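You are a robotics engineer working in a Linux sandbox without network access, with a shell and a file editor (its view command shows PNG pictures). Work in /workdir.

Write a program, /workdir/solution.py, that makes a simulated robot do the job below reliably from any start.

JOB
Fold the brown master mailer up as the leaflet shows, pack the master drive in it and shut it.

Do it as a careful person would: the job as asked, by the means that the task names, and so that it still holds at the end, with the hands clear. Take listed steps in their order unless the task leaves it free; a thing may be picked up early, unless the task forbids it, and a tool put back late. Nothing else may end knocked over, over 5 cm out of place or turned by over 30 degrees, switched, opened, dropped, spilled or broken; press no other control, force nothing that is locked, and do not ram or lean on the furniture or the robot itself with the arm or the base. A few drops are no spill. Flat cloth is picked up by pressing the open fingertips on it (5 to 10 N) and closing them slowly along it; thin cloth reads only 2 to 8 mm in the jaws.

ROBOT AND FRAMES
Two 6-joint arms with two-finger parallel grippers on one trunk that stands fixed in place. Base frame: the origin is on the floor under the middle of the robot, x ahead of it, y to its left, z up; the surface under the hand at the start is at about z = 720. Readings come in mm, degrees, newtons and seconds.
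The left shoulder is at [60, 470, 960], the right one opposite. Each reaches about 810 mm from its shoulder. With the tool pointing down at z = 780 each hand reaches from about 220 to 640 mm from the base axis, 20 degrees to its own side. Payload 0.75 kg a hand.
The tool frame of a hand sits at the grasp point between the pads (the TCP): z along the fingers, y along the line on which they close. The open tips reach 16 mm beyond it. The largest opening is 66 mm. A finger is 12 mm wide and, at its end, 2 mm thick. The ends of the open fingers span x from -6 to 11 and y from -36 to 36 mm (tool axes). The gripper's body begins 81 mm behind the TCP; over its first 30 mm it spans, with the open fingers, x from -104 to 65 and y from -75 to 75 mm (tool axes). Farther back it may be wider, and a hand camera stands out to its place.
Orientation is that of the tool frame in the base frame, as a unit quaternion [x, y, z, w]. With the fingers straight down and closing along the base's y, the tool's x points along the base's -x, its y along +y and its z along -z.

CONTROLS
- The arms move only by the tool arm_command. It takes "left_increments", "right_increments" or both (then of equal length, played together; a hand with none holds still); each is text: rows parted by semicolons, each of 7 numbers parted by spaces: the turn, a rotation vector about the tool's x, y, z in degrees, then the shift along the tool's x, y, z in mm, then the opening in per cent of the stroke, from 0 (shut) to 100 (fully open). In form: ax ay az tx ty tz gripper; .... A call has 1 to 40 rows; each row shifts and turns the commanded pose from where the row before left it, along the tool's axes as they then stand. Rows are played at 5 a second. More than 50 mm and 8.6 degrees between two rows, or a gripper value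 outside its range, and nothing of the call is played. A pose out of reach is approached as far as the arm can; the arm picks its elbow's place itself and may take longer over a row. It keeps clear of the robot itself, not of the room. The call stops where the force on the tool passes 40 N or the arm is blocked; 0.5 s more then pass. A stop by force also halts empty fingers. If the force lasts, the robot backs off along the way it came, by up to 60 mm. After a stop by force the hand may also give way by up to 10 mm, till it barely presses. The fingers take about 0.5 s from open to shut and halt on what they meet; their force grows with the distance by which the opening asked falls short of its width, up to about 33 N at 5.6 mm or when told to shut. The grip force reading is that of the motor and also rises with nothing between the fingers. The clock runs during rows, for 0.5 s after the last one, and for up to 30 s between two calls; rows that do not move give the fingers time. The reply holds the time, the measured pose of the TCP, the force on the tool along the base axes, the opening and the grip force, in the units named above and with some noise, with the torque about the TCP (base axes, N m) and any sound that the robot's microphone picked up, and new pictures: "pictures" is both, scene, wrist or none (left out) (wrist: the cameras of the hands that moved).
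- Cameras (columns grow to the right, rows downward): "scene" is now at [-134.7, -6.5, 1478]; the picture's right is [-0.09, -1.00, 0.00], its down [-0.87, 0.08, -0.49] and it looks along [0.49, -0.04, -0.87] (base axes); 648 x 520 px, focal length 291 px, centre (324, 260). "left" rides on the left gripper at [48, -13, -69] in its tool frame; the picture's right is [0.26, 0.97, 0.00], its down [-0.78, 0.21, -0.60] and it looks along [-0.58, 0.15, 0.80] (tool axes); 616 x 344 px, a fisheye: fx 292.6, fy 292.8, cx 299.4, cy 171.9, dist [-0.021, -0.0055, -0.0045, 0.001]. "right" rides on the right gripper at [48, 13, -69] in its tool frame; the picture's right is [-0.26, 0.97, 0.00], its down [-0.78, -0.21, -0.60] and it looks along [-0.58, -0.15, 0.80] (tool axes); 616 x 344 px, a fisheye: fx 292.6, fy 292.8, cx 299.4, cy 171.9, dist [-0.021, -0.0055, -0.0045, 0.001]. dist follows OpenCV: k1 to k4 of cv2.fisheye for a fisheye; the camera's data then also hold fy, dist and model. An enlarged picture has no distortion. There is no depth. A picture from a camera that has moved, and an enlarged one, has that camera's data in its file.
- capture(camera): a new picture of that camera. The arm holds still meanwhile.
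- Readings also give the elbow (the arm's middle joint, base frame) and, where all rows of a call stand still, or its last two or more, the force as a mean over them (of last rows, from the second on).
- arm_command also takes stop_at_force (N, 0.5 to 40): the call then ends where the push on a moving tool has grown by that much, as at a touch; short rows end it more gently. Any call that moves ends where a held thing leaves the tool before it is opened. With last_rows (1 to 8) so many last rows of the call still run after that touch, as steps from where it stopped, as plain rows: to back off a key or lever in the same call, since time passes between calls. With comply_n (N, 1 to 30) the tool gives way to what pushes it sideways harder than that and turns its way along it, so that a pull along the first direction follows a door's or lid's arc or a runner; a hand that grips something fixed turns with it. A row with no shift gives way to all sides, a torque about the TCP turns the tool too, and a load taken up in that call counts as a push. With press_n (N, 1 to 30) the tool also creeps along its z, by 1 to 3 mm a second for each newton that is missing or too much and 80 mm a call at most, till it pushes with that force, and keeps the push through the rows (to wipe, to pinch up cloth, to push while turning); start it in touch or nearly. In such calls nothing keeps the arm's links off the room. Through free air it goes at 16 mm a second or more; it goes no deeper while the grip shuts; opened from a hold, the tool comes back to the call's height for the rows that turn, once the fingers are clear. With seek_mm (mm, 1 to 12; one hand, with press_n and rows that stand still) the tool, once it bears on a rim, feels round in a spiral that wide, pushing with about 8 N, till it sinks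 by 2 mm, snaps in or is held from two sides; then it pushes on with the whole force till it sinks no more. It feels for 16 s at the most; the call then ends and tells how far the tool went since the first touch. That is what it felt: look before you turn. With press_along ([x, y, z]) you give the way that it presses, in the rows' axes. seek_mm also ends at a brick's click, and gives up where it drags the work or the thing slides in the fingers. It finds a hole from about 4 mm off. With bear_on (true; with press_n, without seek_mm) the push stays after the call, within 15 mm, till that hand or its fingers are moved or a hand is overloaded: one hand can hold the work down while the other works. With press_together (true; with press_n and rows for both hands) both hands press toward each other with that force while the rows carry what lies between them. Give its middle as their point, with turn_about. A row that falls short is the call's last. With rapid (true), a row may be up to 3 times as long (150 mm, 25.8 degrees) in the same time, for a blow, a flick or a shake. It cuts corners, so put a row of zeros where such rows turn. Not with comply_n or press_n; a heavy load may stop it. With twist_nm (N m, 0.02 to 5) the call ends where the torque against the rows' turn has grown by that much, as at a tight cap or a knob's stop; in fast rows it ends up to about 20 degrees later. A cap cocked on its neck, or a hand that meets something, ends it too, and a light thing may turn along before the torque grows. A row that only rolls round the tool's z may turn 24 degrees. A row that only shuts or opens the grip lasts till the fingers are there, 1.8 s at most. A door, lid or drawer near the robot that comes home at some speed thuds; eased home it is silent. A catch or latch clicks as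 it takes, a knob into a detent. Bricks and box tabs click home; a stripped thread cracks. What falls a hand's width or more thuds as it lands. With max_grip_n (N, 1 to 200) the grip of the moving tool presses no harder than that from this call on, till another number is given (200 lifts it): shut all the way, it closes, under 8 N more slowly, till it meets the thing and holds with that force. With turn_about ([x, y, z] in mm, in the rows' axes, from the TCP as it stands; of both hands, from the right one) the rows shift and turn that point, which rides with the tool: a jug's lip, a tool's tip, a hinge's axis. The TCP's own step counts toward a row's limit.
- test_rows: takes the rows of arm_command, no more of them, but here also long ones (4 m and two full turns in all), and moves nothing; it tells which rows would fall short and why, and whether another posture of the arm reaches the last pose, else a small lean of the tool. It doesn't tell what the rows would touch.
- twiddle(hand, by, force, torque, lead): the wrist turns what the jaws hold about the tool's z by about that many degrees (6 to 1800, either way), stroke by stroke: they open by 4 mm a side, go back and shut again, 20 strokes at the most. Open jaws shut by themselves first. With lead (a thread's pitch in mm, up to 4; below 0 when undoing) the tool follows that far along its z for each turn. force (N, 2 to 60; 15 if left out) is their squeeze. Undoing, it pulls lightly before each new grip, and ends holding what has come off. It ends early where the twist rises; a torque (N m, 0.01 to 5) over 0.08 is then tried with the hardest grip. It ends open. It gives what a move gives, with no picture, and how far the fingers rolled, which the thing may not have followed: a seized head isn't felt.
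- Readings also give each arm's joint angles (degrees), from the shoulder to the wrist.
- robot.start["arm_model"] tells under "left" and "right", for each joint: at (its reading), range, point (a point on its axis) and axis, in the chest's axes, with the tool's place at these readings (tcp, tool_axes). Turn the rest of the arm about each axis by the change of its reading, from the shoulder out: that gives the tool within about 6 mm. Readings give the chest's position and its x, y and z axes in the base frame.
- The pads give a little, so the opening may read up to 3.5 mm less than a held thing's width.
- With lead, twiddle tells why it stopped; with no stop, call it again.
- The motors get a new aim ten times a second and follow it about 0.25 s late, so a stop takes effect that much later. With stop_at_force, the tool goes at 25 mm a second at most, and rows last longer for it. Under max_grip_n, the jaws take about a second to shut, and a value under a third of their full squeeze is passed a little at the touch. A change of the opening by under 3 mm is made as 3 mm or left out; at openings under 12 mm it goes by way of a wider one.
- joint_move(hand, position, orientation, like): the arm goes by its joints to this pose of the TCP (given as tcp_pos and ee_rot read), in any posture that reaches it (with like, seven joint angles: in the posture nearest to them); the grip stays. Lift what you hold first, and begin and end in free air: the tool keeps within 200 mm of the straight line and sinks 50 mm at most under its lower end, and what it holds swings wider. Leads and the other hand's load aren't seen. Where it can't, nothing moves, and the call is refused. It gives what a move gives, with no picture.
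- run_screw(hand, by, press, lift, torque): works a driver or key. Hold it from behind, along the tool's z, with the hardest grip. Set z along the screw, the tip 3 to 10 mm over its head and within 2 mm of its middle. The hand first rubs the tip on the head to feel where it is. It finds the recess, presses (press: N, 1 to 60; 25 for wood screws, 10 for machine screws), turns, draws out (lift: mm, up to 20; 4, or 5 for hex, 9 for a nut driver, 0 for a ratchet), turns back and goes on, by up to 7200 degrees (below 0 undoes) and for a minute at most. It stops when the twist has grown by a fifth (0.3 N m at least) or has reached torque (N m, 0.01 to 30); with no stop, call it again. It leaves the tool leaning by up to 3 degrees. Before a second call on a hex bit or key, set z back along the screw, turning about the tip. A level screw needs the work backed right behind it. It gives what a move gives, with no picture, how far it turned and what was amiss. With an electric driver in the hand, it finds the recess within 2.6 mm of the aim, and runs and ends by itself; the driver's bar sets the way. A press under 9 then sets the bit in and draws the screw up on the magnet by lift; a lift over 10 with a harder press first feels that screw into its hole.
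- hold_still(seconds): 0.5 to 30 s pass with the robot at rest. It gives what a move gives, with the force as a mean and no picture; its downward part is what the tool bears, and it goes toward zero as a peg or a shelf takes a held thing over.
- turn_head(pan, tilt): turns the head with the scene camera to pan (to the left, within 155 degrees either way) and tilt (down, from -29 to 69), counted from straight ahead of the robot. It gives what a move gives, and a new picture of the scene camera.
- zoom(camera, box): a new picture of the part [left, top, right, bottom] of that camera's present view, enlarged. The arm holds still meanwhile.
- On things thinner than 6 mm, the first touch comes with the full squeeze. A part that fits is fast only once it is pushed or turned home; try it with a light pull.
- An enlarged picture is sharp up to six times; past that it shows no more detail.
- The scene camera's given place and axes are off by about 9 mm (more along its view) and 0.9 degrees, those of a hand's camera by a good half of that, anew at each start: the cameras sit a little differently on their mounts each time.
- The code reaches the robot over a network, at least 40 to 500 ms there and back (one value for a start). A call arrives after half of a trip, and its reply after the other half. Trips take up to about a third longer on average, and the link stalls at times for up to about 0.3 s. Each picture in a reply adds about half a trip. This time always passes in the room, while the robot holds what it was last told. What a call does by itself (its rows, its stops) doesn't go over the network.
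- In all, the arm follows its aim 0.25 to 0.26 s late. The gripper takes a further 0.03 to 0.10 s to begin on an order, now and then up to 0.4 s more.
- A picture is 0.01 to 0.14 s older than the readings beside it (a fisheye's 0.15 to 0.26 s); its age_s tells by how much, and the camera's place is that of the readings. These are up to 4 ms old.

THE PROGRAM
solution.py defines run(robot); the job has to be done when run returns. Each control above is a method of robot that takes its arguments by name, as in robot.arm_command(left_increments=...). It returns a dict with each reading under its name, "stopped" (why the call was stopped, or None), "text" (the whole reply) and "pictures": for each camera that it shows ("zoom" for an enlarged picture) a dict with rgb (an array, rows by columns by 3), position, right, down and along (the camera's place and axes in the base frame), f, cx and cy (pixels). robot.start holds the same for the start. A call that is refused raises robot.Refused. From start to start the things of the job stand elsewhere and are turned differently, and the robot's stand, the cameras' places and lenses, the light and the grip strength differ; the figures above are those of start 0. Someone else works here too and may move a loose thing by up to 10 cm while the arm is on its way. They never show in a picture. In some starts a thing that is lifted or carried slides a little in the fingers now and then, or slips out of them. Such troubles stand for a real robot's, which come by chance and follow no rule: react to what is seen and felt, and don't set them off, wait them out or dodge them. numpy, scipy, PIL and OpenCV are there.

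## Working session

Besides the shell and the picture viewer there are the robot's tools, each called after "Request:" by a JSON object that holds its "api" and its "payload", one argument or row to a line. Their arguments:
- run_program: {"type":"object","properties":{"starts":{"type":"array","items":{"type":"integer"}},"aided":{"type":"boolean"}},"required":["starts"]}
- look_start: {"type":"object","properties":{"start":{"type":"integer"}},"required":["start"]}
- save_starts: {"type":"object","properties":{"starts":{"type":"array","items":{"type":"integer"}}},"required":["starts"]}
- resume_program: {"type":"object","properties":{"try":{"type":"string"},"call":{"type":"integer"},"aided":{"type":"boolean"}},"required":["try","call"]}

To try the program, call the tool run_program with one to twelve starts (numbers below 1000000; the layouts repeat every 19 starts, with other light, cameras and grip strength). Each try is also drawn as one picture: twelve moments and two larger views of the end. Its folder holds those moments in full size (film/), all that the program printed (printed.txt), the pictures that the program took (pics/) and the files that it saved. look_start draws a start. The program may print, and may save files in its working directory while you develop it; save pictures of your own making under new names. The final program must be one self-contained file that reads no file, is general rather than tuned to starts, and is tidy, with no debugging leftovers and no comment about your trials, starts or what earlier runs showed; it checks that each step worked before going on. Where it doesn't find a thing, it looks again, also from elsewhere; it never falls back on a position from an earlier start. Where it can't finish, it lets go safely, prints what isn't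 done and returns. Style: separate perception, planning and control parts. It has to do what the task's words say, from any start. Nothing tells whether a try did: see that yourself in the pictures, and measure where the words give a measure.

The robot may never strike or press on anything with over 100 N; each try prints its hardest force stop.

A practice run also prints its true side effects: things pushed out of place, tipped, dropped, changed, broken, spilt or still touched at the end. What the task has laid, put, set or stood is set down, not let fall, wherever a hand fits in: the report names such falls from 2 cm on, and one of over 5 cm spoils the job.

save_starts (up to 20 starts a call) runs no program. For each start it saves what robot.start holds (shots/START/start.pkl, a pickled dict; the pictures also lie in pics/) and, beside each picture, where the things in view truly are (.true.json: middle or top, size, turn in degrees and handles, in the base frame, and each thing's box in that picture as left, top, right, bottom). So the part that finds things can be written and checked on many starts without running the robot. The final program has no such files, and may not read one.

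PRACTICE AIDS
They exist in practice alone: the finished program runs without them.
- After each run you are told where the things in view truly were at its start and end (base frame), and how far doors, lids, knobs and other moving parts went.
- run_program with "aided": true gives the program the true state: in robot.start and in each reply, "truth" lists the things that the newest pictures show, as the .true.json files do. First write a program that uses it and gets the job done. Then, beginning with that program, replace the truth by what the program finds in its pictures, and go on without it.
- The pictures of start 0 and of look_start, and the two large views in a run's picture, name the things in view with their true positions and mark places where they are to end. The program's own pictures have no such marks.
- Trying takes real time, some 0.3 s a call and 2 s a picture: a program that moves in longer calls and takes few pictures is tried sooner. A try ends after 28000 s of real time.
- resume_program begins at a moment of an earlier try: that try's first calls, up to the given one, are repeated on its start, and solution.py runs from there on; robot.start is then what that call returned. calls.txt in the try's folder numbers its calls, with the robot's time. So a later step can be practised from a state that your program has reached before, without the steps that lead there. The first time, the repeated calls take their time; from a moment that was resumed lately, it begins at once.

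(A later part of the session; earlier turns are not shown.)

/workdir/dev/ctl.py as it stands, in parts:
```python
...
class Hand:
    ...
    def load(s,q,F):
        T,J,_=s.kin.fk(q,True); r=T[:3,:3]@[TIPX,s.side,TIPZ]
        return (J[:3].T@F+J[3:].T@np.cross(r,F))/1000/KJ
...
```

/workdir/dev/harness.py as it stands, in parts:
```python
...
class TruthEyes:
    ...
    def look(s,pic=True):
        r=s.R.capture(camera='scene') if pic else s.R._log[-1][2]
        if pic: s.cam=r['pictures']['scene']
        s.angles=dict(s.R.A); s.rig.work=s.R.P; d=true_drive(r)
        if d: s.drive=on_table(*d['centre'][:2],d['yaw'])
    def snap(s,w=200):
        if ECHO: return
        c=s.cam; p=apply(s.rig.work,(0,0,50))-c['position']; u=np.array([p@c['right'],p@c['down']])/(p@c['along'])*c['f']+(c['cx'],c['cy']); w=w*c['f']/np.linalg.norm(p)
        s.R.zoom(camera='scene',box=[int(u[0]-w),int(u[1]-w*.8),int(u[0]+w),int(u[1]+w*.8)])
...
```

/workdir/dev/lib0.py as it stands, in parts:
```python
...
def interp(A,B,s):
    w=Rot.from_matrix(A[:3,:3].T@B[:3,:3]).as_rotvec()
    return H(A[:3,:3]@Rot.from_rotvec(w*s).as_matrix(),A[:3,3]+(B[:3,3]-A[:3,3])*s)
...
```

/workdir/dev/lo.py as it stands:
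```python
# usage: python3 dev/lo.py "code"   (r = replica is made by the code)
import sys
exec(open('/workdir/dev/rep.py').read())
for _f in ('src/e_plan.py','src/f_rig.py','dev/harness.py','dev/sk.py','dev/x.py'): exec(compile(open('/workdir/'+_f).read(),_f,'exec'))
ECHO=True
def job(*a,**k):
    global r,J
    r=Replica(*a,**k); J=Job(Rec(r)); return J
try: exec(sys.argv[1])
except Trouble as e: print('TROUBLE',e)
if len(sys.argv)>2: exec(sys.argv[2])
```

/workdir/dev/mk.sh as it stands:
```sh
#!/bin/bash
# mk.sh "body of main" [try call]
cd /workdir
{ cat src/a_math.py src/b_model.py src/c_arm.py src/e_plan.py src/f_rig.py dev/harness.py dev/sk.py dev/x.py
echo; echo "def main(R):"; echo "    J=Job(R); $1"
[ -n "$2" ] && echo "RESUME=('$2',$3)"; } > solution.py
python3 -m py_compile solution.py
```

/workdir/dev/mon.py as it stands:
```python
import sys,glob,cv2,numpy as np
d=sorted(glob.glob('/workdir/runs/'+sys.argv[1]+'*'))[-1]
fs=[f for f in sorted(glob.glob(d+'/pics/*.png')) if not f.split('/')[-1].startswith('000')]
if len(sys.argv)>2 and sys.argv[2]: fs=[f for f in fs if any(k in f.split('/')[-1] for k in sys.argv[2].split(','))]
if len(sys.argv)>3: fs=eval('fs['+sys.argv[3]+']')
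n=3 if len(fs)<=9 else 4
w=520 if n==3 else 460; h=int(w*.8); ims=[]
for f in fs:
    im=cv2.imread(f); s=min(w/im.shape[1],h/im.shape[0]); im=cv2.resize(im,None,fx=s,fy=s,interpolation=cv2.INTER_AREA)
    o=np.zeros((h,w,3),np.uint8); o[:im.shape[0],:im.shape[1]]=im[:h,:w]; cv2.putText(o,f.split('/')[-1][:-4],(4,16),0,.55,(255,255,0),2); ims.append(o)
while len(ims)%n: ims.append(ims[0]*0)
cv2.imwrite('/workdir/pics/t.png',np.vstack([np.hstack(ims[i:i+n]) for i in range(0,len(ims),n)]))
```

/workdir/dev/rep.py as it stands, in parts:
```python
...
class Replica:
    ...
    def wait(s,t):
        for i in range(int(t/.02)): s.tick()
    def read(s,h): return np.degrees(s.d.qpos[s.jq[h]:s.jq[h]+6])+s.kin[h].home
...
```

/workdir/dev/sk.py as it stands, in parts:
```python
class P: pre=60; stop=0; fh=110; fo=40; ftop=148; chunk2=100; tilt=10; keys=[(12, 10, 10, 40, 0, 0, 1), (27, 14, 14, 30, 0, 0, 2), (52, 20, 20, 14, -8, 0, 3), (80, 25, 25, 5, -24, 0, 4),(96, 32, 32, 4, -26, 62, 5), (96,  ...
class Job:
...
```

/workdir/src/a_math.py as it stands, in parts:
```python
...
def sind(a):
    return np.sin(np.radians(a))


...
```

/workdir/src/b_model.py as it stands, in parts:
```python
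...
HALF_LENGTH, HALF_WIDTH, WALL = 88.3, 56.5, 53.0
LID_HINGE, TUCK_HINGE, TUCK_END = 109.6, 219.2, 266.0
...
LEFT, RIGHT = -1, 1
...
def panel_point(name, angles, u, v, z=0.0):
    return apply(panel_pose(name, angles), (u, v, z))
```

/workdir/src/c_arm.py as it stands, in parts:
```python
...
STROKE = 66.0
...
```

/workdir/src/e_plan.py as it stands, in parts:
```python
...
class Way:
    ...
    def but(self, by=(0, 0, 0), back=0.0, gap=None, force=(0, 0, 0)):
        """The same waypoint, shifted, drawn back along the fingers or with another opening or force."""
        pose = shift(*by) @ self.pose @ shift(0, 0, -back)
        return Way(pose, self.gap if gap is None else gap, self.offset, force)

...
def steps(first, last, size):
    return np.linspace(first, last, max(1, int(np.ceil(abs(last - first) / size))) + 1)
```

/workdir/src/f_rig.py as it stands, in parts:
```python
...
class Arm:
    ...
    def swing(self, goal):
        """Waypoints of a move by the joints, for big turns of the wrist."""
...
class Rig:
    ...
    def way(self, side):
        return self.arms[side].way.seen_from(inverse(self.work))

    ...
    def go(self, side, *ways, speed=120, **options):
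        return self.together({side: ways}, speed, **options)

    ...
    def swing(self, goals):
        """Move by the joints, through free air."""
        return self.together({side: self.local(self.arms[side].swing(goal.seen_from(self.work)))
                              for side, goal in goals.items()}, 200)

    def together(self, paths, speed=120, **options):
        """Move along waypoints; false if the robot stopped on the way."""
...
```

View /workdir/pics/t.png

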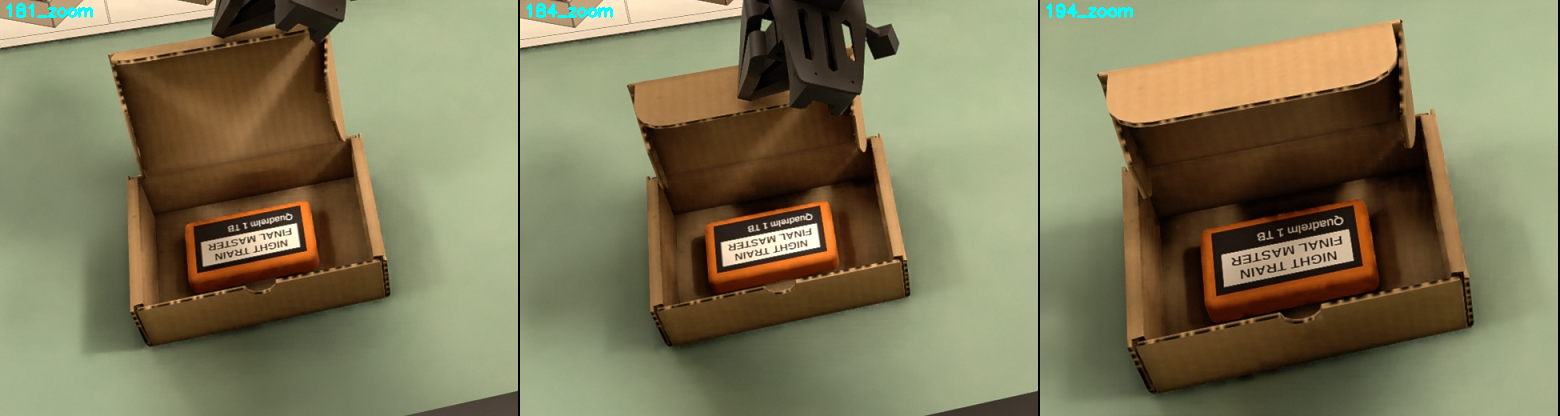

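```bash
cd /workdir; cat >> dev/x.py <<'E'
P.cu=-10; P.usestop=1
def close(self):
    rig=self.rig; side=RIGHT; A=self.eyes.angles; lid0=A['lid']+A['back']-90; t0=A['tuck']; self.dv=0
    def at(lid,tuck,r,s1,out,cap=90,off=0,press=0,push=0):
        angles={'back':90,'lid':lid,'tuck':tuck}
        front=panel_point('tuck',angles,P.cu,TUCK_HINGE+r,-off); span=panel_point('lid',angles,P.cu,TUCK_HINGE-s1)-panel_point('tuck',angles,P.cu,TUCK_HINGE+r)
        w=way(side,front+(0,self.dv,0),out,min(cap,-np.degrees(np.arctan2(span[2],span[1]))),90,min(STROKE,np.linalg.norm(span)-1),(0,-1))
        return w.but(back=6*sind(out),force=(0,push,-press))
    keys=np.array([(lid0,t0,22,0,45,2,2),(-15,76,24,5,42,12,0),(10,84,30,22,38,24,0),(30,88,34,35,32,24,0),(50,90,34,45,24,24,0)])
    first=at(*keys[0,:6],18)
    rig.swing({side: first.but(by=(130,-40,10))})
    rig.go(side, first.but(by=(70,0,10)), first)
    path=[at(*[np.interp(a,keys[:,0],c) for c in keys.T],press=1) for a in steps(lid0,50,6)]
    for i in range(0,len(path),P.chunk5):
        rig.go(side,*path[i:i+P.chunk5],speed=60)
    self.eyes.snap(150)
    if P.usestop:
        stop=lambda v,z,u=P.cu: way(LEFT,(u,HALF_WIDTH+v,z),42,26,90)
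        rig.swing({LEFT: stop(15,90,-170)})
        rig.go(LEFT, stop(26,70,-100), stop(26,30), stop(24,10))
        rig.go(LEFT, stop(P.sv,8), stop(P.sv,3), stop(P.sv,3).but(force=(0,0,-14)), speed=25)
        self.eyes.snap(150)
    path=[at(52,P.ct,33,45,22,press=3,push=4), at(52,P.ct,33,45,22,press=3,push=4), at(62,P.ct,33,45,22,press=3,push=4), at(71,P.ct-2,33,45,22,press=3,push=4)]
    for i in range(0,len(path),P.chunk4): rig.go(side,*path[i:i+P.chunk4],speed=25)
    self.eyes.snap(150)
    def top(lid,back,press,up=0,s1=45):
        return way(side,panel_point('lid',{'back':90,'lid':lid},P.cu,TUCK_HINGE-s1,-2-up),22,back,90,STROKE,(0,1),(0,0,-press))
    path=[top(73,-4,5),top(80,8,7),top(90,10,12)]
    for i in range(0,len(path),P.chunk4): rig.go(side,*path[i:i+P.chunk4],speed=25)
    rig.wait(4)
    rig.go(side, top(90,10,0,5), speed=20)
    here=rig.way(LEFT)
    rig.together({side:[top(90,10,0,70), top(90,0,0,90).but(by=(170,0,0))], LEFT:[here.but(),here.but(by=(0,15,10)),here.but(by=(0,20,80)),here.but(by=(-170,0,110))]})
    rig.wait(5)
    self.eyes.look(); self.eyes.snap(120)
P.chunk5=2; P.sv=12
Job.close=close
E
for a in 1 0; do python3 dev/lo.py "P.usestop=$a; job(12,pose=(376,40,-90),drive=(378,40,-90),ang={**PACKED,'lid':-43},err=1); r.m.geom_friction[[i for i in range(r.m.ngeom) if 'finger' in r.m.geom(i).name],0]=.3; r.d.qpos[-5]+=.0035; J.eyes.look(); J.rig.swing({s:J.park(s) for s in HAND}); J.close()" | cut -c1-200 | tail -n +5; done
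```

```text
5 10 close |r 123 101 176 e 0 0 -0 F 0 0 0 o22 
6 12 close |r -8 139 166 e -1 -2 -0 F 0 0 0 o22 
7 13 close (375 40 -90) lid=-38 tuck=70 |r -6 115 164 e 1 0 -2 F 0 0 -0 o23 R.f+/tuck:1
8 15 close lid=-28 |r -6 93 174 e 2 3 -0 F 0 -1 -0 o25 
9 16 close (373 40 -90) lid=-17 tuck=72 |r -6 70 178 e 2 4 2 F 0 -1 -1 o27 
10 18 close (372 40 -90) lid=-5 tuck=76 |r -6 44 177 e 2 4 3 F 0 -1 -1 o33 
11 19 close (371 40 -90) lid=5 tuck=84 |r -8 16 170 e 0 1 4 F -1 0 -4 o40 
12 21 close lid=14 tuck=91 |r -9 -7 156 e -1 1 5 F -1 1 -4 o46 R.f-/lid:1
13 22 close lid=27 tuck=93 |r -10 -29 138 e -2 -2 4 F -2 2 -4 o52 
14 24 close lid=39 |r -11 -44 117 e -3 -4 4 F -2 2 -4 o56 
15 25 close (371 41 -90) lid=45 |r -11 -51 106 e -3 -5 4 F -1 2 -4 o58 
16 28 close |l -170 75 90 e 0 0 -0 F 0 0 0 o-1 
17 31 close |l -9 84 10 e 1 -1 -0 F 0 0 0 o-1 
18 34 close tuck=92 |l -9 73 5 e 0 1 2 F 3 2 -19 o-1 L.f+/table:19
19 35 close (382 40 -85) lid=54 tuck=108 |r -12 -45 92 e 0 -2 0 F -1 5 -3 o44 R.f+/tuck:7 L.f-/back:4
20 36 close |r -12 -45 92 e 0 -1 0 F -1 4 -3 o44 
21 38 close (385 41 -83) lid=63 |r -13 -50 74 e 2 1 -1 F 0 4 -2 o45 R.f-/lid:4
22 39 close lid=71 tuck=107 |r -13 -52 58 e 2 2 -1 F -1 4 -3 o46 
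23 42 close (375 40 -83) F=85 lid=73 tuck=97 |r -7 -1 74 e 3 1 -3 F 0 -2 -2 o66 
24 43 close (370 40 -83) lid=81 tuck=95 |r -8 -1 66 e 2 -1 -3 F -1 1 -6 o66 
25 44 close (368 40 -83) lid=92 tuck=87 |r -8 -3 55 e 2 -4 -3 F -5 4 -18 o65 R.f-/lid:18
26 48 hold (367 40 -83) B=86 lid=96 tuck=82 
27 50 close B=91 lid=92 tuck=87 |r -10 3 65 e 0 1 1 F 0 0 0 o66 
28 54 close |l -170 99 113 e -1 1 -0 F 0 0 0 o-1 |r 159 -17 148 e 0 0 0 F 0 0 0 o66 
29 59 hold (366 40 -83) 
30 59 capt 
5 10 close |r 123 101 176 e 0 0 -0 F 0 0 0 o22 
6 12 close |r -8 139 166 e -1 -2 -0 F 0 0 0 o22 
7 13 close (375 40 -90) lid=-38 tuck=70 |r -6 115 164 e 1 0 -2 F 0 0 -0 o23 R.f+/tuck:1
8 15 close lid=-28 |r -6 93 174 e 2 3 -0 F 0 -1 -0 o25 
9 16 close (373 40 -90) lid=-17 tuck=72 |r -6 70 178 e 2 4 2 F 0 -1 -1 o27 
10 18 close (372 40 -90) lid=-5 tuck=76 |r -6 44 177 e 2 4 3 F 0 -1 -1 o33 
11 19 close (371 40 -90) lid=5 tuck=84 |r -8 16 170 e 0 1 4 F -1 0 -4 o40 
12 21 close lid=14 tuck=91 |r -9 -7 156 e -1 1 5 F -1 1 -4 o46 R.f-/lid:1
13 22 close lid=27 tuck=93 |r -10 -29 138 e -2 -2 4 F -2 2 -4 o52 
14 24 close lid=39 |r -11 -44 117 e -3 -4 4 F -2 2 -4 o56 
15 25 close (371 41 -90) lid=45 |r -11 -51 106 e -3 -5 4 F -1 2 -4 o58 
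16 26 close (395 37 -90) lid=55 tuck=95 |r -11 -52 94 e 1 6 2 F 1 2 -3 o44 
17 27 close (396 37 -90) |r -11 -52 94 e 1 6 2 F 1 2 -3 o44 
18 29 close (400 36 -89) lid=65 tuck=89 |r -11 -60 76 e 3 7 1 F 0 2 -3 o44 
19 30 close (402 36 -89) lid=73 tuck=84 |r -11 -65 60 e 4 8 0 F 0 2 -3 o45 
20 33 close (394 37 -89) lid=79 tuck=73 |r -10 -23 72 e 3 0 -5 F 0 1 -3 o66 
21 34 close (391 38 -89) lid=84 tuck=66 |r -11 -24 65 e 2 -3 -4 F 0 2 -5 o66 
22 35 close (373 44 -90) lid=86 tuck=53 |r -12 -15 62 e -6 -11 3 F -4 9 -23 o65 R.f-/lid:22
23 39 hold (349 47 -90) tuck=50 
24 41 close (348 46 -90) lid=79 tuck=60 |r -6 20 67 e -2 0 4 F 0 0 -1 o66 R.f+/lid:2
25 44 close (347 46 -90) lid=49 |l -354 0 240 e 0 0 -0 F 0 0 0 o-1 |r 166 21 148 e 0 0 0 F 0 0 0 o66 R.f+/tuck:0
26 49 hold (346 46 -90) 
27 49 capt 
```

```bash
cd /workdir; sed -i 's/top(80,8,7),top(90,10,12)\]/top(80,8,7),top(89,10,9)]/' dev/x.py; dev/mk.sh "J.back_wall(); J.front_wall(); J.rest()" 034 135
```

```text
(no output)
```

Request:
{"api": "resume_program", "payload": {
  "try": "034_start12",
  "call": 135,
  "aided": true
}}

```text
start 12: the program ran to its end; ended at 451 s after 1 calls; force stops 0; side effects: none; picture: runs/036_start12/film.png
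truly, at the start (base frame, mm): brown master mailer middle [315.0, 104.0, 721.0], turned -88.0 degrees; master drive middle [510.0, -174.0, 730.0], turned -57.0 degrees; brown master mailer inside top [319.0, 104.0, 723.0], turned -88.0 degrees; brown master mailer right inner wall middle [322.0, -70.0, 721.0], turned to 0.0 degrees (shut 90.0, open 0.0); brown master mailer right wall top middle [321.0, -41.0, 721.0], turned to 0.0 degrees (shut 90.0, open 0.0); brown master mailer right outer wall middle [320.0, -11.0, 721.0], turned to -0.0 degrees (shut 90.0, open 0.0); brown master mailer left back ear middle [392.0, 217.0, 721.0], turned to 0.0 degrees (shut 90.0, open 0.0); brown master mailer left outer wall middle [310.0, 219.0, 721.0], turned to -0.0 degrees (shut 90.0, open 0.0); brown master mailer back wall middle [398.0, 107.0, 721.0], turned to -0.0 degrees (shut 90.0, open 0.0); brown master mailer left wall top middle [309.0, 249.0, 721.0], turned to 0.0 degrees (shut 90.0, open 0.0); brown master mailer right back ear middle [401.0, -2.0, 721.0], turned to 0.0 degrees (shut 90.0, open 0.0); brown master mailer right front ear middle [238.0, -9.0, 721.0], turned to -0.0 degrees (shut 90.0, open 0.0); brown master mailer left lid wing middle [477.0, 207.0, 721.0], turned to 0.0 degrees (shut 90.0, open 0.0); brown master mailer left inner wall middle [308.0, 278.0, 721.0], turned to 0.0 degrees (shut 90.0, open 0.0); brown master mailer lid middle [479.0, 110.0, 721.0], turned to -0.0 degrees (shut 90.0, open 0.0); brown master mailer left front ear middle [229.0, 210.0, 721.0], turned to -0.0 degrees (shut 90.0, open 0.0)
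truly, at the end (base frame, mm): brown master mailer middle [377.0, 42.0, 721.0], turned -90.0 degrees; master drive middle [379.0, 48.0, 733.0], turned 91.0 degrees; brown master mailer inside top [381.0, 42.0, 723.0], turned -90.0 degrees; brown master mailer right lid wing middle [460.0, -32.0, 828.0], turned to 99.2 degrees (shut 90.0, open 0.0); brown master mailer tuck flap middle [500.0, 43.0, 875.0], turned to 66.9 degrees (shut 90.0, open 0.0); brown master mailer left wall top middle [376.0, 127.0, 775.0], turned to 79.4 degrees (shut 90.0, open 0.0); brown master mailer left outer wall middle [376.0, 130.0, 748.0], turned to 89.6 degrees (shut 90.0, open 0.0); brown master mailer left front ear middle [344.0, 127.0, 747.0], turned to 89.5 degrees (shut 90.0, open 0.0); brown master mailer lid middle [472.0, 42.0, 814.0], turned to -42.3 degrees (shut 90.0, open 0.0); brown master mailer left lid wing middle [459.0, 116.0, 828.0], turned to 100.2 degrees (shut 90.0, open 0.0); brown master mailer left inner wall middle [376.0, 123.0, 750.0], turned to 99.7 degrees (shut 90.0, open 0.0); brown master mailer right wall top middle [377.0, -43.0, 775.0], turned to 79.8 degrees (shut 90.0, open 0.0); brown master mailer right back ear middle [410.0, -43.0, 747.0], turned to 89.5 degrees (shut 90.0, open 0.0); brown master mailer right outer wall middle [378.0, -47.0, 748.0], turned to 89.5 degrees (shut 90.0, open 0.0); brown master mailer right inner wall middle [377.0, -40.0, 750.0], turned to 99.3 degrees (shut 90.0, open 0.0); brown master mailer back wall middle [434.0, 42.0, 748.0], turned to 89.0 degrees (shut 90.0, open 0.0)
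truly, parts that move: brown master mailer right inner wall turns from 90 (shut) to 0 (open) degrees: 0 at the start, 0 to 99.3 on the way, 99.3 at the end; brown master mailer right wall top turns from 90 (shut) to 0 (open) degrees: 0 at the start, 0 to 79.8 on the way, 79.8 at the end; brown master mailer right outer wall turns from 90 (shut) to 0 (open) degrees: -0 at the start, -0 to 89.5 on the way, 89.5 at the end; brown master mailer left back ear turns from 90 (shut) to 0 (open) degrees: 0 at the start, 0 to 89.5 on the way, 89.5 at the end; brown master mailer left outer wall turns from 90 (shut) to 0 (open) degrees: -0 at the start, -0 to 89.6 on the way, 89.6 at the end; brown master mailer back wall turns from 90 (shut) to 0 (open) degrees: -0 at the start, -0 to 89 on the way, 89 at the end; brown master mailer left wall top turns from 90 (shut) to 0 (open) degrees: 0 at the start, 0 to 79.4 on the way, 79.4 at the end; brown master mailer right back ear turns from 90 (shut) to 0 (open) degrees: 0 at the start, 0 to 89.5 on the way, 89.5 at the end
```

```bash
cd /workdir; tail -n +136 runs/036*/out.txt | cut -c1-200; python3 dev/mon.py 036 zoom "-6:"
```

```text
136 451 close |r 121 102 175 e -2 1 -0 F -2 5 0 o22 
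TROUBLE the right hand cannot reach [518.  50. 885.] [ 38.  63.  27.  39.  65. -61.]Traceback (most recent call last):
  File "/workdir/dev/mon.py", line 12, in <module>
    cv2.imwrite('/workdir/pics/t.png',np.vstack([np.hstack(ims[i:i+n]) for i in range(0,len(ims),n)]))
                                      ~~~~~~~~~^^^^^^^^^^^^^^^^^^^^^^^^^^^^^^^^^^^^^^^^^^^^^^^^^^^^^^
    return _nx.concatenate(arrs, 0, dtype=dtype, casting=casting)
           ~~~~~~~~~~~~~~~^^^^^^^^^^^^^^^^^^^^^^^^^^^^^^^^^^^^^^^
ValueError: need at least one array to concatenate
```

View /workdir/pics/t.png

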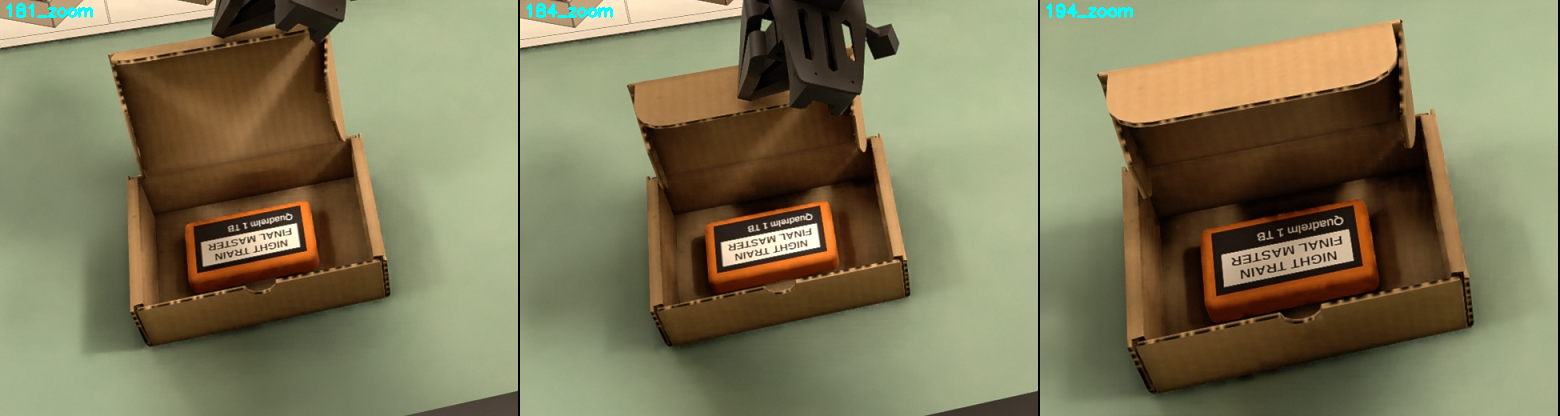

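```bash
cd /workdir; python3 - <<'E'
s=open('dev/x.py').read()
s=s.replace("P.cu=-10; P.usestop=1","P.cu=0; P.usestop=1")
s=s.replace("90,min(STROKE,np.linalg.norm(span)-1),(0,-1))","90,min(np.interp(lid,(-35,0,20),(0,30,STROKE)),np.linalg.norm(span)-1),(0,-1))")
s=s.replace("(lid0,t0,22,0,45,2,2),(-15,76,24,5,42,12,0)","(lid0,t0,22,0,47,-2,2),(-15,76,24,5,44,8,0)").replace("way(LEFT,(u,HALF_WIDTH+v,z),42,26,90)\n        rig","way(LEFT,(u,HALF_WIDTH+v,z),43,24,90)\n        rig")
open('dev/x.py','w').write(s)
E
python3 dev/lo.py "job(12,pose=(380,44,-90),drive=(378,40,-90),ang={**PACKED,'lid':-44},err=1); r.d.qpos[-5]+=.0035; J.eyes.look(); J.rig.swing({s:J.park(s) for s in HAND}); J.close()" | cut -c1-200 | tail -n +15; dev/mk.sh "J.back_wall(); J.front_wall(); J.rest()" 034 135
```

```text
15 25 close (376 49 -90) lid=55 tuck=81 |r 2 -53 104 e -4 -7 2 F 0 2 -2 o58 
16 29 close (377 49 -89) |l -165 76 90 e 0 0 -0 F 0 0 0 o-1 
17 31 close (378 49 -89) |l 6 82 10 e 1 -1 -0 F 0 0 0 o-1 
18 34 close lid=53 |l 6 71 5 e 0 1 2 F 4 2 -19 o-1 L.f+/table:19
19 35 close (381 48 -88) lid=56 tuck=109 |r 2 -46 91 e -1 -6 -1 F -1 6 -3 o45 R.f+/tuck:7 L.f-/back:3
20 36 close |r 2 -46 91 e -1 -6 -1 F -2 6 -3 o45 
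21 38 close (381 47 -87) lid=66 |r 1 -50 73 e -1 -5 -2 F -1 5 -2 o44 
22 39 close (384 45 -85) lid=76 |r 1 -52 54 e 3 -2 -5 F -1 5 -2 o45 
23 42 close (377 45 -86) F=85 tuck=96 |r 6 0 71 e 5 1 -6 F -3 2 -6 o66 R.f-/lid:6
24 43 close (374 46 -86) lid=82 tuck=94 |r 6 -1 64 e 4 0 -5 F 0 -1 -1 o66 
25 44 close (371 46 -86) lid=92 tuck=87 |r 6 -1 55 e 4 -2 -4 F -6 4 -14 o66 R.f-/lid:14
26 48 hold (370 46 -86) B=88 lid=94 tuck=85 
27 50 close B=91 lid=92 tuck=88 |r 4 2 63 e 1 1 0 F 0 0 0 o66 
28 54 close (369 46 -86) |l -162 93 113 e -1 1 -0 F 0 0 0 o-1 |r 172 -11 148 e 0 0 0 F 0 0 0 o66 
29 59 hold (368 46 -85) 
30 59 capt 
```

Request:
{"api": "resume_program", "payload": {
  "try": "034_start12",
  "call": 135,
  "aided": true
}}

```text
start 12: the program ran to its end; ended at 508 s after 30 calls; force stops 0; side effects: none; picture: runs/037_start12/film.png
truly, at the start (base frame, mm): brown master mailer middle [315.0, 104.0, 721.0], turned -88.0 degrees; master drive middle [510.0, -174.0, 730.0], turned -57.0 degrees; brown master mailer inside top [319.0, 104.0, 723.0], turned -88.0 degrees; brown master mailer right inner wall middle [322.0, -70.0, 721.0], turned to 0.0 degrees (shut 90.0, open 0.0); brown master mailer right wall top middle [321.0, -41.0, 721.0], turned to 0.0 degrees (shut 90.0, open 0.0); brown master mailer right outer wall middle [320.0, -11.0, 721.0], turned to -0.0 degrees (shut 90.0, open 0.0); brown master mailer left back ear middle [392.0, 217.0, 721.0], turned to 0.0 degrees (shut 90.0, open 0.0); brown master mailer left outer wall middle [310.0, 219.0, 721.0], turned to -0.0 degrees (shut 90.0, open 0.0); brown master mailer back wall middle [398.0, 107.0, 721.0], turned to -0.0 degrees (shut 90.0, open 0.0); brown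 master mailer left wall top middle [309.0, 249.0, 721.0], turned to 0.0 degrees (shut 90.0, open 0.0); brown master mailer right back ear middle [401.0, -2.0, 721.0], turned to 0.0 degrees (shut 90.0, open 0.0); brown master mailer right front ear middle [238.0, -9.0, 721.0], turned to -0.0 degrees (shut 90.0, open 0.0); brown master mailer left lid wing middle [477.0, 207.0, 721.0], turned to 0.0 degrees (shut 90.0, open 0.0); brown master mailer left inner wall middle [308.0, 278.0, 721.0], turned to 0.0 degrees (shut 90.0, open 0.0); brown master mailer lid middle [479.0, 110.0, 721.0], turned to -0.0 degrees (shut 90.0, open 0.0); brown master mailer left front ear middle [229.0, 210.0, 721.0], turned to -0.0 degrees (shut 90.0, open 0.0)
truly, at the end (base frame, mm): brown master mailer middle [376.0, 42.0, 721.0], turned -87.0 degrees; master drive middle [378.0, 49.0, 733.0], turned 93.0 degrees; brown master mailer inside top [380.0, 43.0, 723.0], turned -87.0 degrees; brown master mailer left wall top middle [373.0, 128.0, 775.0], turned to 79.4 degrees (shut 90.0, open 0.0); brown master mailer right wall top middle [380.0, -43.0, 775.0], turned to 79.8 degrees (shut 90.0, open 0.0); brown master mailer left outer wall middle [372.0, 131.0, 748.0], turned to 89.6 degrees (shut 90.0, open 0.0); brown master mailer left inner wall middle [373.0, 124.0, 750.0], turned to 99.7 degrees (shut 90.0, open 0.0); brown master mailer left lid wing middle [374.0, 116.0, 753.0], turned to 100.1 degrees (shut 90.0, open 0.0); brown master mailer right front ear middle [348.0, -44.0, 747.0], turned to 89.5 degrees (shut 90.0, open 0.0); brown master mailer right outer wall middle [380.0, -46.0, 748.0], turned to 89.6 degrees (shut 90.0, open 0.0); brown master mailer right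 inner wall middle [380.0, -39.0, 750.0], turned to 99.3 degrees (shut 90.0, open 0.0); brown master mailer right lid wing middle [380.0, -31.0, 753.0], turned to 99.1 degrees (shut 90.0, open 0.0); brown master mailer left front ear middle [341.0, 126.0, 747.0], turned to 89.5 degrees (shut 90.0, open 0.0); brown master mailer right back ear middle [412.0, -41.0, 746.0], turned to 89.5 degrees (shut 90.0, open 0.0); brown master mailer back wall middle [432.0, 45.0, 748.0], turned to 90.9 degrees (shut 90.0, open 0.0); brown master mailer lid middle [377.0, 42.0, 772.0], turned to 91.5 degrees (shut 90.0, open 0.0)
truly, parts that move: brown master mailer right inner wall turns from 90 (shut) to 0 (open) degrees: 0 at the start, 0 to 99.3 on the way, 99.3 at the end; brown master mailer right wall top turns from 90 (shut) to 0 (open) degrees: 0 at the start, 0 to 79.9 on the way, 79.8 at the end; brown master mailer right outer wall turns from 90 (shut) to 0 (open) degrees: -0 at the start, -0 to 89.6 on the way, 89.6 at the end; brown master mailer left back ear turns from 90 (shut) to 0 (open) degrees: 0 at the start, 0 to 89.5 on the way, 89.5 at the end; brown master mailer left outer wall turns from 90 (shut) to 0 (open) degrees: -0 at the start, -0 to 89.6 on the way, 89.6 at the end; brown master mailer back wall turns from 90 (shut) to 0 (open) degrees: -0 at the start, -0 to 91.4 on the way, 90.9 at the end; brown master mailer left wall top turns from 90 (shut) to 0 (open) degrees: 0 at the start, 0 to 79.4 on the way, 79.4 at the end; brown master mailer right back ear turns from 90 (shut) to 0 (open) degrees: 0 at the start, 0 to 89.5 on the way, 89.5 at the end
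```

```bash
cd /workdir; tail -n +136 runs/037*/out.txt | cut -c1-200; python3 dev/mon.py 037 zoom "-6:"
```

```text
136 450 close |r 133 102 175 e 0 1 -0 F -1 4 0 o0 
137 453 close |r 4 139 164 e 0 -2 -1 F -4 6 -0 o0 
138 454 close lid=-36 |r 7 115 161 e 4 1 -4 F 4 -6 1 o0 
139 456 close lid=-27 |r 7 92 170 e 4 3 -4 F 4 -6 1 o8 
140 458 close B=91 lid=-16 tuck=71 |r 8 66 174 e 5 3 -2 F 5 -6 0 o18 
141 460 close lid=-8 tuck=80 |r 7 42 174 e 4 6 -1 F -5 5 -2 o28 
142 461 close (376 42 -90) lid=3 tuck=88 |r 6 16 165 e 3 6 -1 F -6 5 -1 o40 
143 463 close (377 42 -90) lid=16 |r 4 -11 152 e 1 1 1 F 6 -6 -2 o46 
144 465 close lid=29 tuck=92 |r 4 -31 133 e 1 0 -0 F 4 -4 -1 o50 
145 467 close (377 43 -90) lid=39 tuck=94 |r 4 -44 115 e 1 1 1 F 4 -3 -0 o54 
146 468 close lid=43 |r 4 -49 106 e 1 1 3 F 4 -3 -2 o58 
147 0 zoom 
148 473 close |l -169 70 90 e 0 -1 0 F 2 4 -0 o0 
149 476 close tuck=93 |l 1 79 8 e 0 -2 -2 F 1 3 -1 o0 
150 478 close |l 1 68 -0 e 0 -1 -3 F 1 0 -18 o0 
151 0 zoom 
152 480 close (382 42 -89) lid=50 tuck=117 |r 3 -39 92 e 2 4 0 F 5 0 -2 o44 
153 481 close |r 4 -39 92 e 3 4 -0 F 4 -1 -1 o44 
154 483 close (383 41 -87) lid=59 |r 3 -43 75 e 5 6 -0 F 4 0 -1 o44 
155 485 close lid=70 |r 3 -45 58 e 5 8 -1 F 2 1 -5 o44 
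156 0 zoom 
157 488 close (377 41 -87) lid=77 tuck=100 |r 6 -3 68 e 6 2 -8 F -4 2 -2 o64 
158 489 close (376 42 -87) lid=83 tuck=96 |r 6 -4 61 e 6 2 -8 F -2 2 -4 o64 
159 491 close lid=91 tuck=88 |r 6 -5 53 e 6 2 -6 F -6 4 -11 o65 
160 496 hold 
161 497 close |r 3 -4 65 e 2 3 2 F 2 -1 2 o66 
162 502 close |l -167 75 112 e 0 0 -1 F -2 -4 2 o0 |r 171 -14 148 e 0 0 -0 F 3 -2 1 o66 
163 507 hold 
164 0 capt 
165 0 zoom 
```

View /workdir/pics/t.png

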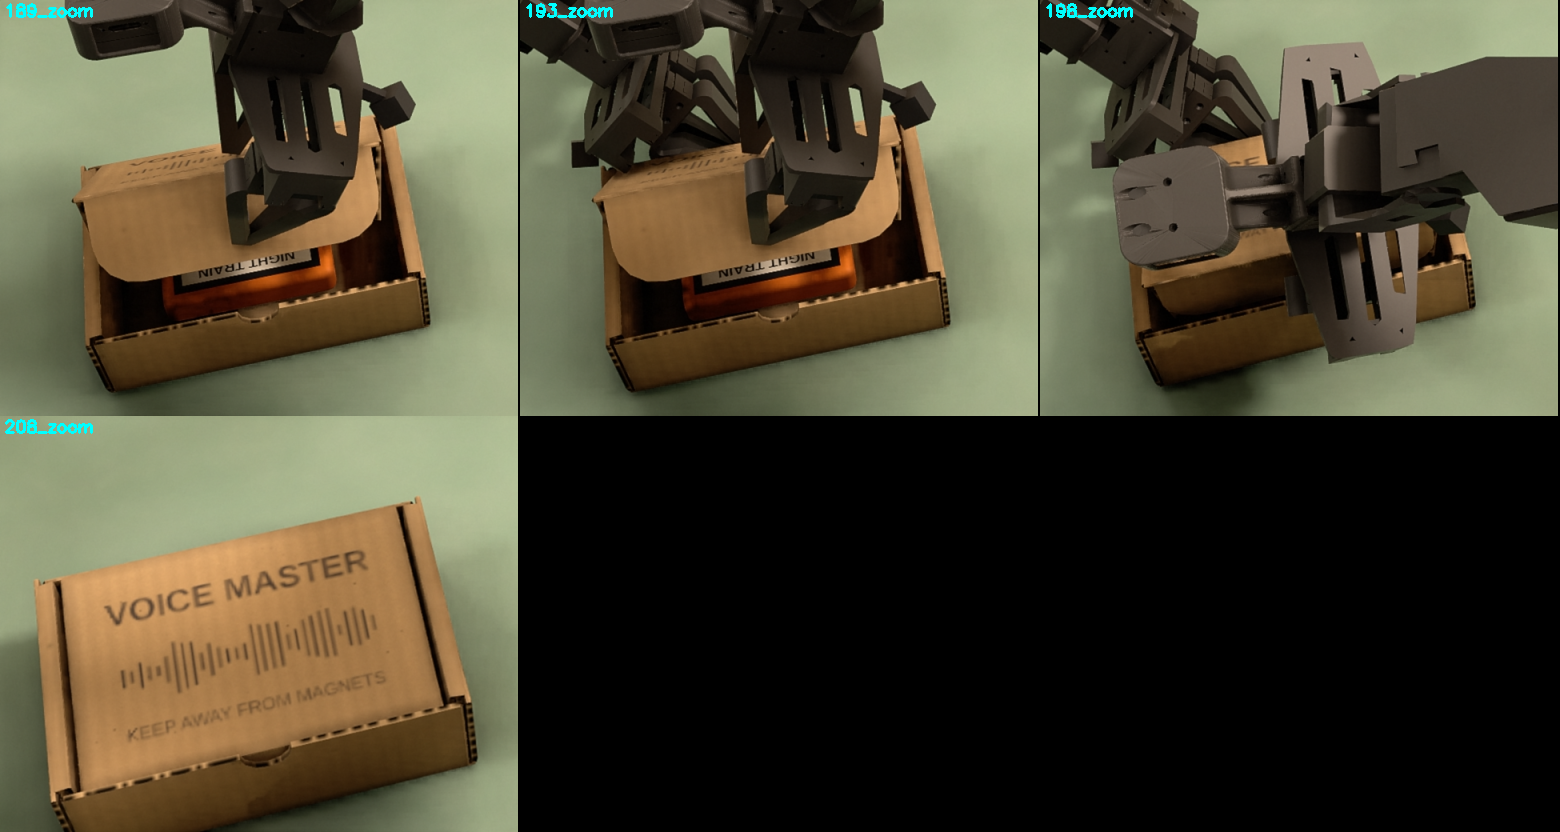

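```bash
cd /workdir; cat dev/an7.py dev/an8.py dev/an6.py | cut -c1-260; cat dev/lib0.py | cut -c1-200; ls runs/004_start12/pics | head -80 | tr '\n' ' '
```

```text
for f in ('lib0','kin','ctl'): exec(open(f'dev/{f}.py').read())
import glob
np.set_printoptions(precision=3)
D=[]
for d in sorted(glob.glob('runs/01*/rec.pkl')):
    L=pickle.load(open(d,'rb')); st=L[0][2]; K={h:Kin(st['arm_model'][h]) for h in SG}; cmd={}
    for name,kw,r in L[1:]:
        if name=='joint_move': cmd[kw['hand']]=H(Rot.from_quat(kw['orientation']).as_matrix(),kw['position'])
        if name=='arm_command':
            for h in SG:
                if h+'_increments' in kw:
                    for w in kw[h+'_increments'].split(';'):
                        w=np.array(w.split(),float); cmd[h]=cmd[h]@H(Rot.from_rotvec(np.radians(w[:3])).as_matrix(),w[3:6])
        if name in('arm_command','hold_still'):
            for h in cmd:
                k=K[h]; q0=np.radians(np.array(r[h+'_joint angles'])[k.idx])
                q=k.ik(pose_of(r,h),q0)[0]; qc=k.ik(cmd[h],q)[0]; F,J,P=k.fk(q,True)
                tau=-(J[:3].T@r[h+'_wrist_force']/1000+J[3:].T@r[h+'_wrist_torque'])
                D.append((h=='left',*np.degrees(qc-q),*tau,*np.degrees(q)))
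D=np.array(D); print(len(D))
im=np.full((600,1200,3),255,np.uint8)
for j in range(6):
    x,y=D[:,1+j],D[:,7+j]; A=np.c_[np.radians(x),np.ones(len(x))]; c=np.linalg.lstsq(A,y,rcond=None)[0]
    print(j,c,'res',np.std(A@c-y),'range',x.min(),x.max(),y.min(),y.max())
    for a,b,l in zip(x,y,D[:,0]): cv2.circle(im,(int(j%3*400+10+380*(a-x.min())/np.ptp(x)),int(j//3*300+290-280*(b-y.min())/np.ptp(y))),2,(255,0,0) if l else (0,0,255),-1)
cv2.imwrite('pics/t.png',im)
for f in ('lib0','kin','ctl'): exec(open(f'dev/{f}.py').read())
import glob,sys
np.set_printoptions(precision=2)
L=pickle.load(open(glob.glob('runs/'+sys.argv[1]+'*/rec.pkl')[0],'rb')); st=L[0][2]; h='left'; k=Kin(st['arm_model'][h]); O=open(glob.glob('runs/'+sys.argv[1]+'*/out.txt')[0]).read().split('\n')
for (name,kw,r),o in zip(L[1:],O):
    if name=='joint_move': cmd=H(Rot.from_quat(kw['orientation']).as_matrix(),kw['position']); continue
    for w in kw[h+'_increments'].split(';'):
        w=np.array(w.split(),float); cmd=cmd@H(Rot.from_rotvec(np.radians(w[:3])).as_matrix(),w[3:6])
    q0=np.radians(np.array(r[h+'_joint angles'])[k.idx])
    q=k.ik(pose_of(r,h),q0)[0]; qc=k.ik(cmd,q)[0]; F,J,P=k.fk(q,True)
    tau=-(J[:3].T@r[h+'_wrist_force']/1000+J[3:].T@r[h+'_wrist_torque'])
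    print(o.split(' ',2)[2].split('|')[0].replace(' ','').ljust(14),o.split('tip')[1].split(']')[0][1:].replace('  ',' '),'F',np.round(r[h+'_wrist_force']).astype(int),'lag',np.degrees(qc-q)[:5],'tau',tau[:5].round(1))
exec(open('dev/lib0.py').read()); exec(open('dev/kin.py').read())
np.set_printoptions(precision=2)
L=pickle.load(open('runs/005_start12/log.pkl','rb'))
ims=[]
for t,r in L:
    if t.startswith('zoom'):
        pic=r['pictures']['zoom']; T=r['T']; S=3.5
        zs=np.arange(-190,40,1/S); ws=np.arange(-120,120,1/S); Z,W=np.meshgrid(zs,ws)
        P=np.stack([0*Z,W,Z],-1) if t=='zooma' else np.stack([W,0*Z,Z],-1)
        q=proj(pic,P.reshape(-1,3)@T[:3,:3].T+T[:3,3]).reshape(Z.shape+(2,)).astype(np.float32)
        im=cv2.remap(pic['rgb'],q[...,0]-.5,q[...,1]-.5,cv2.INTER_CUBIC)
        im=(255*(im/255.)**.55).astype(np.uint8)
        for z in range(-180,40,20):
            for w in range(-100,101,20): cv2.drawMarker(im,(int((z+190)*S),int((w+120)*S)),(255,0,0) if z and w else (0,0,255),0,5)
        ims.append(im)
cv2.imwrite('pics/t.png',np.hstack([ims[1],ims[3]])[...,::-1])
cv2.imwrite('pics/t2.png',np.hstack([ims[0][150:700,200:],ims[2][150:700,200:]])[...,::-1])
for run in ['005_start12','005_start3','005_start6']:
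  L=pickle.load(open(f'runs/{run}/log.pkl','rb'))
  for h in ['left','right']:
    K=Kin(L[0][1]['arm_model'][h]); prev=None; rows=[]
    for tag,r in L[1:]:
        if tag!='rnd': continue
        qm=np.radians(np.array(r[h+'_joint angles'])[K.idx]); M=pose_of(r,h)
        qm,_=K.ik(M,qm); qc,e=K.ik(r['cmd'][h],qm); F,J,P=K.fk(qm,True)
        # gravity-like levers: moment of unit weight at the wrist and hand about each joint
        lev=np.array([np.cross((P[4] if j<3 else F[:3,3])*.7+F[:3,3]*.3-P[j],[0,0,-1.])@J[3:,j] for j in range(6)])
        if prev is not None: rows.append(np.r_[np.degrees(qc-qm),np.degrees(qm-prev),lev])
        prev=qm
    rows=np.array(rows); s=run[4:]+h[0]
    for j in range(6):
        s+=' |'
        for sg in (1,-1):
            m=rows[:,6+j]*sg>.4; x=rows[m,12+j]; y=rows[m,j]
            if j in (1,2): k=(x@y)/(x@x); s+=' %.2f(%.2f)'%(k*np.mean(np.abs(rows[:,12+j])),np.std(y-k*x))
            elif j in (3,4): k=np.polyfit(x/100,y,1); s+=' %.2f%+.2fL(%.2f)'%(k[1],k[0],np.std(y-np.polyval(k,x/100)))
            else: s+=' %.2f(%.2f)'%(y.mean(),y.std())
    print(s)
print(rows[:,12:].mean(0),rows[:,12:].std(0))
import numpy as np, pickle, json, time
import cv2
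from scipy.spatial.transform import Rotation as Rot
np.set_printoptions(precision=1,suppress=True,linewidth=200)
def proj(pic,P):
    P=np.atleast_2d(P)-pic['position']
    x,y,z=P@pic['right'],P@pic['down'],P@pic['along']
    if pic.get('model')=='fisheye':
        r=np.hypot(x,y)+1e-9; t=np.arctan2(r,z); k=pic['dist']; t2=t*t
        d=t*(1+t2*(k[0]+t2*(k[1]+t2*(k[2]+t2*k[3]))))/r
        return np.c_[pic['cx']+pic['f']*x*d,pic['cy']+pic['fy']*y*d]
    return np.c_[pic['cx']+pic['f']*x/z,pic['cy']+pic['f']*y/z]
LOG=[]
def keep(tag,r,**kw):
    r=dict(r); r.update(kw); LOG.append((tag,r))
    return r
def dump(): pickle.dump(LOG,open('log.pkl','wb'))
def truth(r):
    t=r.get('truth',[])
    return {x['name'].replace('brown master mailer','').strip() or 'base':x for x in t}
def rowtxt(rows): return '; '.join(' '.join('%.4f'%v for v in r) for r in rows)
def Rz(a): return Rot.from_euler('z',a,degrees=True).as_matrix()
def Ry(a): return Rot.from_euler('y',a,degrees=True).as_matrix()
def Rx(a): return Rot.from_euler('x',a,degrees=True).as_matrix()
DOWN=np.diag([-1.,1,-1])
def H(R,p):
    T=np.eye(4); T[:3,:3]=R; T[:3,3]=p; return T
def inv(T): return H(T[:3,:3].T,-T[:3,:3].T@T[:3,3])
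def pose_of(r,h): return H(Rot.from_quat(r[h+'_ee_rot']).as_matrix(),r[h+'_tcp_pos'])
def interp(A,B,s):
    w=Rot.from_matrix(A[:3,:3].T@B[:3,:3]).as_rotvec()
    return H(A[:3,:3]@Rot.from_rotvec(w*s).as_matrix(),A[:3,3]+(B[:3,3]-A[:3,3])*s)
def dist(A,B):
    return np.linalg.norm(A[:3,3]-B[:3,3]),np.degrees(Rot.from_matrix(A[:3,:3].T@B[:3,:3]).magnitude())
def row(A,B,g):
    D=inv(A)@B
    return list(np.degrees(Rot.from_matrix(D[:3,:3]).as_rotvec()))+list(D[:3,3])+[g]
class Raw:
    def __init__(s,robot): s.r=robot; s.cmd={}; s.g={'left':100,'right':100}
    def jm(s,h,T):
        r=s.r.joint_move(hand=h,position=list(map(float,T[:3,3])),orientation=list(map(float,Rot.from_matrix(T[:3,:3]).as_quat())))
        s.cmd[h]=T.copy(); return keep('jm',r,cmd=dict(s.cmd))
    def go(s,tg,step=30,ang=8,g=None,pictures='none',tag='go',**kw):
        n=1
        for h,T in tg.items():
            d,a=dist(s.cmd[h],T); n=max(n,int(np.ceil(d/step)),int(np.ceil(a/ang)))
        a={}
        for h,T in tg.items():
            if g is not None: s.g[h]=g
            P=[interp(s.cmd[h],T,i/n) for i in range(n+1)]
            a[h+'_increments']=rowtxt([row(P[i],P[i+1],s.g[h]) for i in range(n)])
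            s.cmd[h]=T.copy()
        r=s.r.arm_command(pictures=pictures,**a,**kw)
        if r['stopped']: print('STOPPED',r['stopped'])
        return keep(tag,r,cmd=dict(s.cmd))
000_left.json 000_left.png 000_right.json 000_right.png 000_scene.json 000_scene.png 005_left.json 005_left.png 012_left.json 012_left.png 013_left.json 013_left.png 021_left.json 021_left.png 028_left.json 028_left.png 036_left.json 036_left.png 037_left.json 037_left.png 045_left.json 045_left.png 052_left.json 052_left.png 060_left.json 060_left.png 061_left.json 061_left.png 069_left.json 069_left.png 076_left.json 076_left.png 084_left.json 084_left.png 085_left.json 085_left.png 093_left.json 093_left.png 100_left.json 100_left.png 107_left.json 107_left.png 108_left.json 108_left.png 
```

View /workdir/shots/15/pics/000_scene.png

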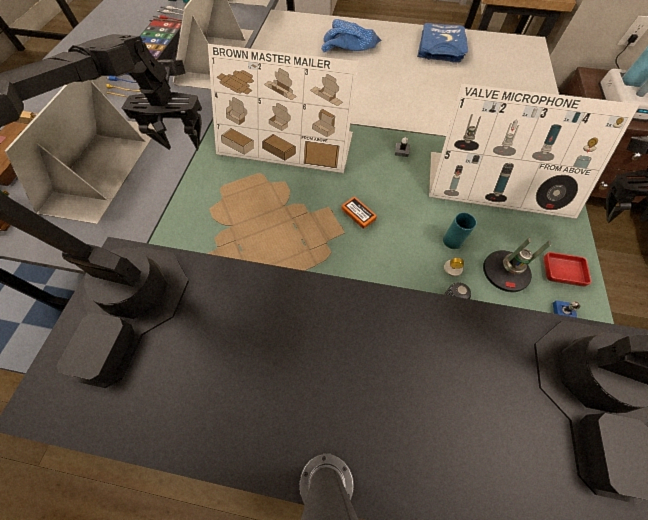

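```bash
cd /workdir; python3 - <<'E'
import cv2,numpy as np,pickle,json
ims=[]
for i in range(19):
    im=cv2.imread(f'shots/{i}/pics/000_scene.png')[20:360,60:640]; im=cv2.resize(im,None,fx=.68,fy=.68,interpolation=cv2.INTER_AREA); cv2.putText(im,str(i),(4,16),0,.6,(0,255,255),2); ims.append(im)
    st=pickle.load(open(f'shots/{i}/start.pkl','rb')); p=st['pictures']['scene']
    print(i,np.round(p['position']),round(p['f'],1),st['head pan, tilt'],np.round(st['left_tcp_pos']),np.round(st['right_tcp_pos']),[t['centre'][2] for t in json.load(open(f'shots/{i}/pics/000_scene.true.json'))['things'] if t['name'] in('brown master mailer','master drive')])
ims.append(ims[0]*0)
cv2.imwrite('pics/t.png',np.vstack([np.hstack(ims[i:i+4]) for i in range(0,20,4)]))
E
```

```text
0 [-135.   -6. 1478.] 290.8 [-5.2, 60.3] [ 345.   70. 1027.] [ 375. -182.  983.] [721.0, 730.0]
1 [-124.    0. 1489.] 292.8 [0.3, 52.3] [368. 196. 949.] [340. -92. 970.] [721.0, 730.0]
2 [-149.   17. 1468.] 248.9 [16.0, 68.8] [ 320.  150. 1027.] [ 326. -135. 1025.] [721.0, 730.0]
3 [-129.   -9. 1484.] 245.2 [-6.7, 55.8] [ 338.  245. 1040.] [349. -40. 976.] [721.0, 730.0]
4 [-147.   -6. 1468.] 276.6 [-5.5, 68.8] [ 280.   70. 1053.] [ 356. -216. 1036.] [721.0, 730.0]
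5 [-136.    6. 1476.] 287.9 [5.3, 61.6] [408.  78. 954.] [ 362. -259.  963.] [721.0, 730.0]
6 [-137.   -8. 1476.] 276.7 [-6.6, 62.0] [ 357.  216. 1007.] [ 336. -105. 1032.] [721.0, 730.0]
7 [-124.    6. 1490.] 256.7 [4.0, 51.5] [ 367.  198. 1008.] [ 331. -122. 1024.] [721.0, 730.0]
8 [-120.    6. 1496.] 264.9 [3.7, 47.8] [ 343.  239. 1008.] [ 335. -109.  985.] [721.0, 730.0]
9 [-146.   -0. 1468.] 242.7 [-0.4, 68.8] [412. 304. 989.] [ 396. -128.  952.] [721.0, 730.0]
10 [-148.   25. 1470.] 265.2 [23.3, 66.7] [334. 381. 995.] [287.  -6. 924.] [721.0, 730.0]
11 [-147.   -5. 1468.] 262.9 [-5.1, 68.8] [451. 363. 986.] [348. -54. 985.] [721.0, 730.0]
12 [-122.  -19. 1496.] 336.5 [-12.7, 47.7] [ 375.  184. 1014.] [ 330. -124.  996.] [721.0, 730.0]
13 [-131.  -13. 1483.] 313.7 [-9.8, 56.8] [ 378.  253. 1028.] [ 374. -646.  937.] [721.0, 730.0]
14 [-150.  -20. 1468.] 299.1 [-19.2, 68.8] [ 286.   34. 1051.] [ 338. -245. 1024.] [721.0, 730.0]
15 [-136.   13. 1477.] 325.3 [10.5, 60.9] [370. 443. 975.] [ 408. -559.  909.] [721.0, 730.0]
16 [-148.   15. 1468.] 263.6 [14.5, 68.8] [ 411.  300. 1023.] [350. -38. 965.] [721.0, 730.0]
17 [-122.   15. 1494.] 257.8 [10.2, 49.0] [375. 440. 970.] [285.  35. 923.] [721.0, 730.0]
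18 [-133.   22. 1482.] 287.4 [16.9, 57.0] [459. 386. 968.] [352.  14. 966.] [721.0, 730.0]
```

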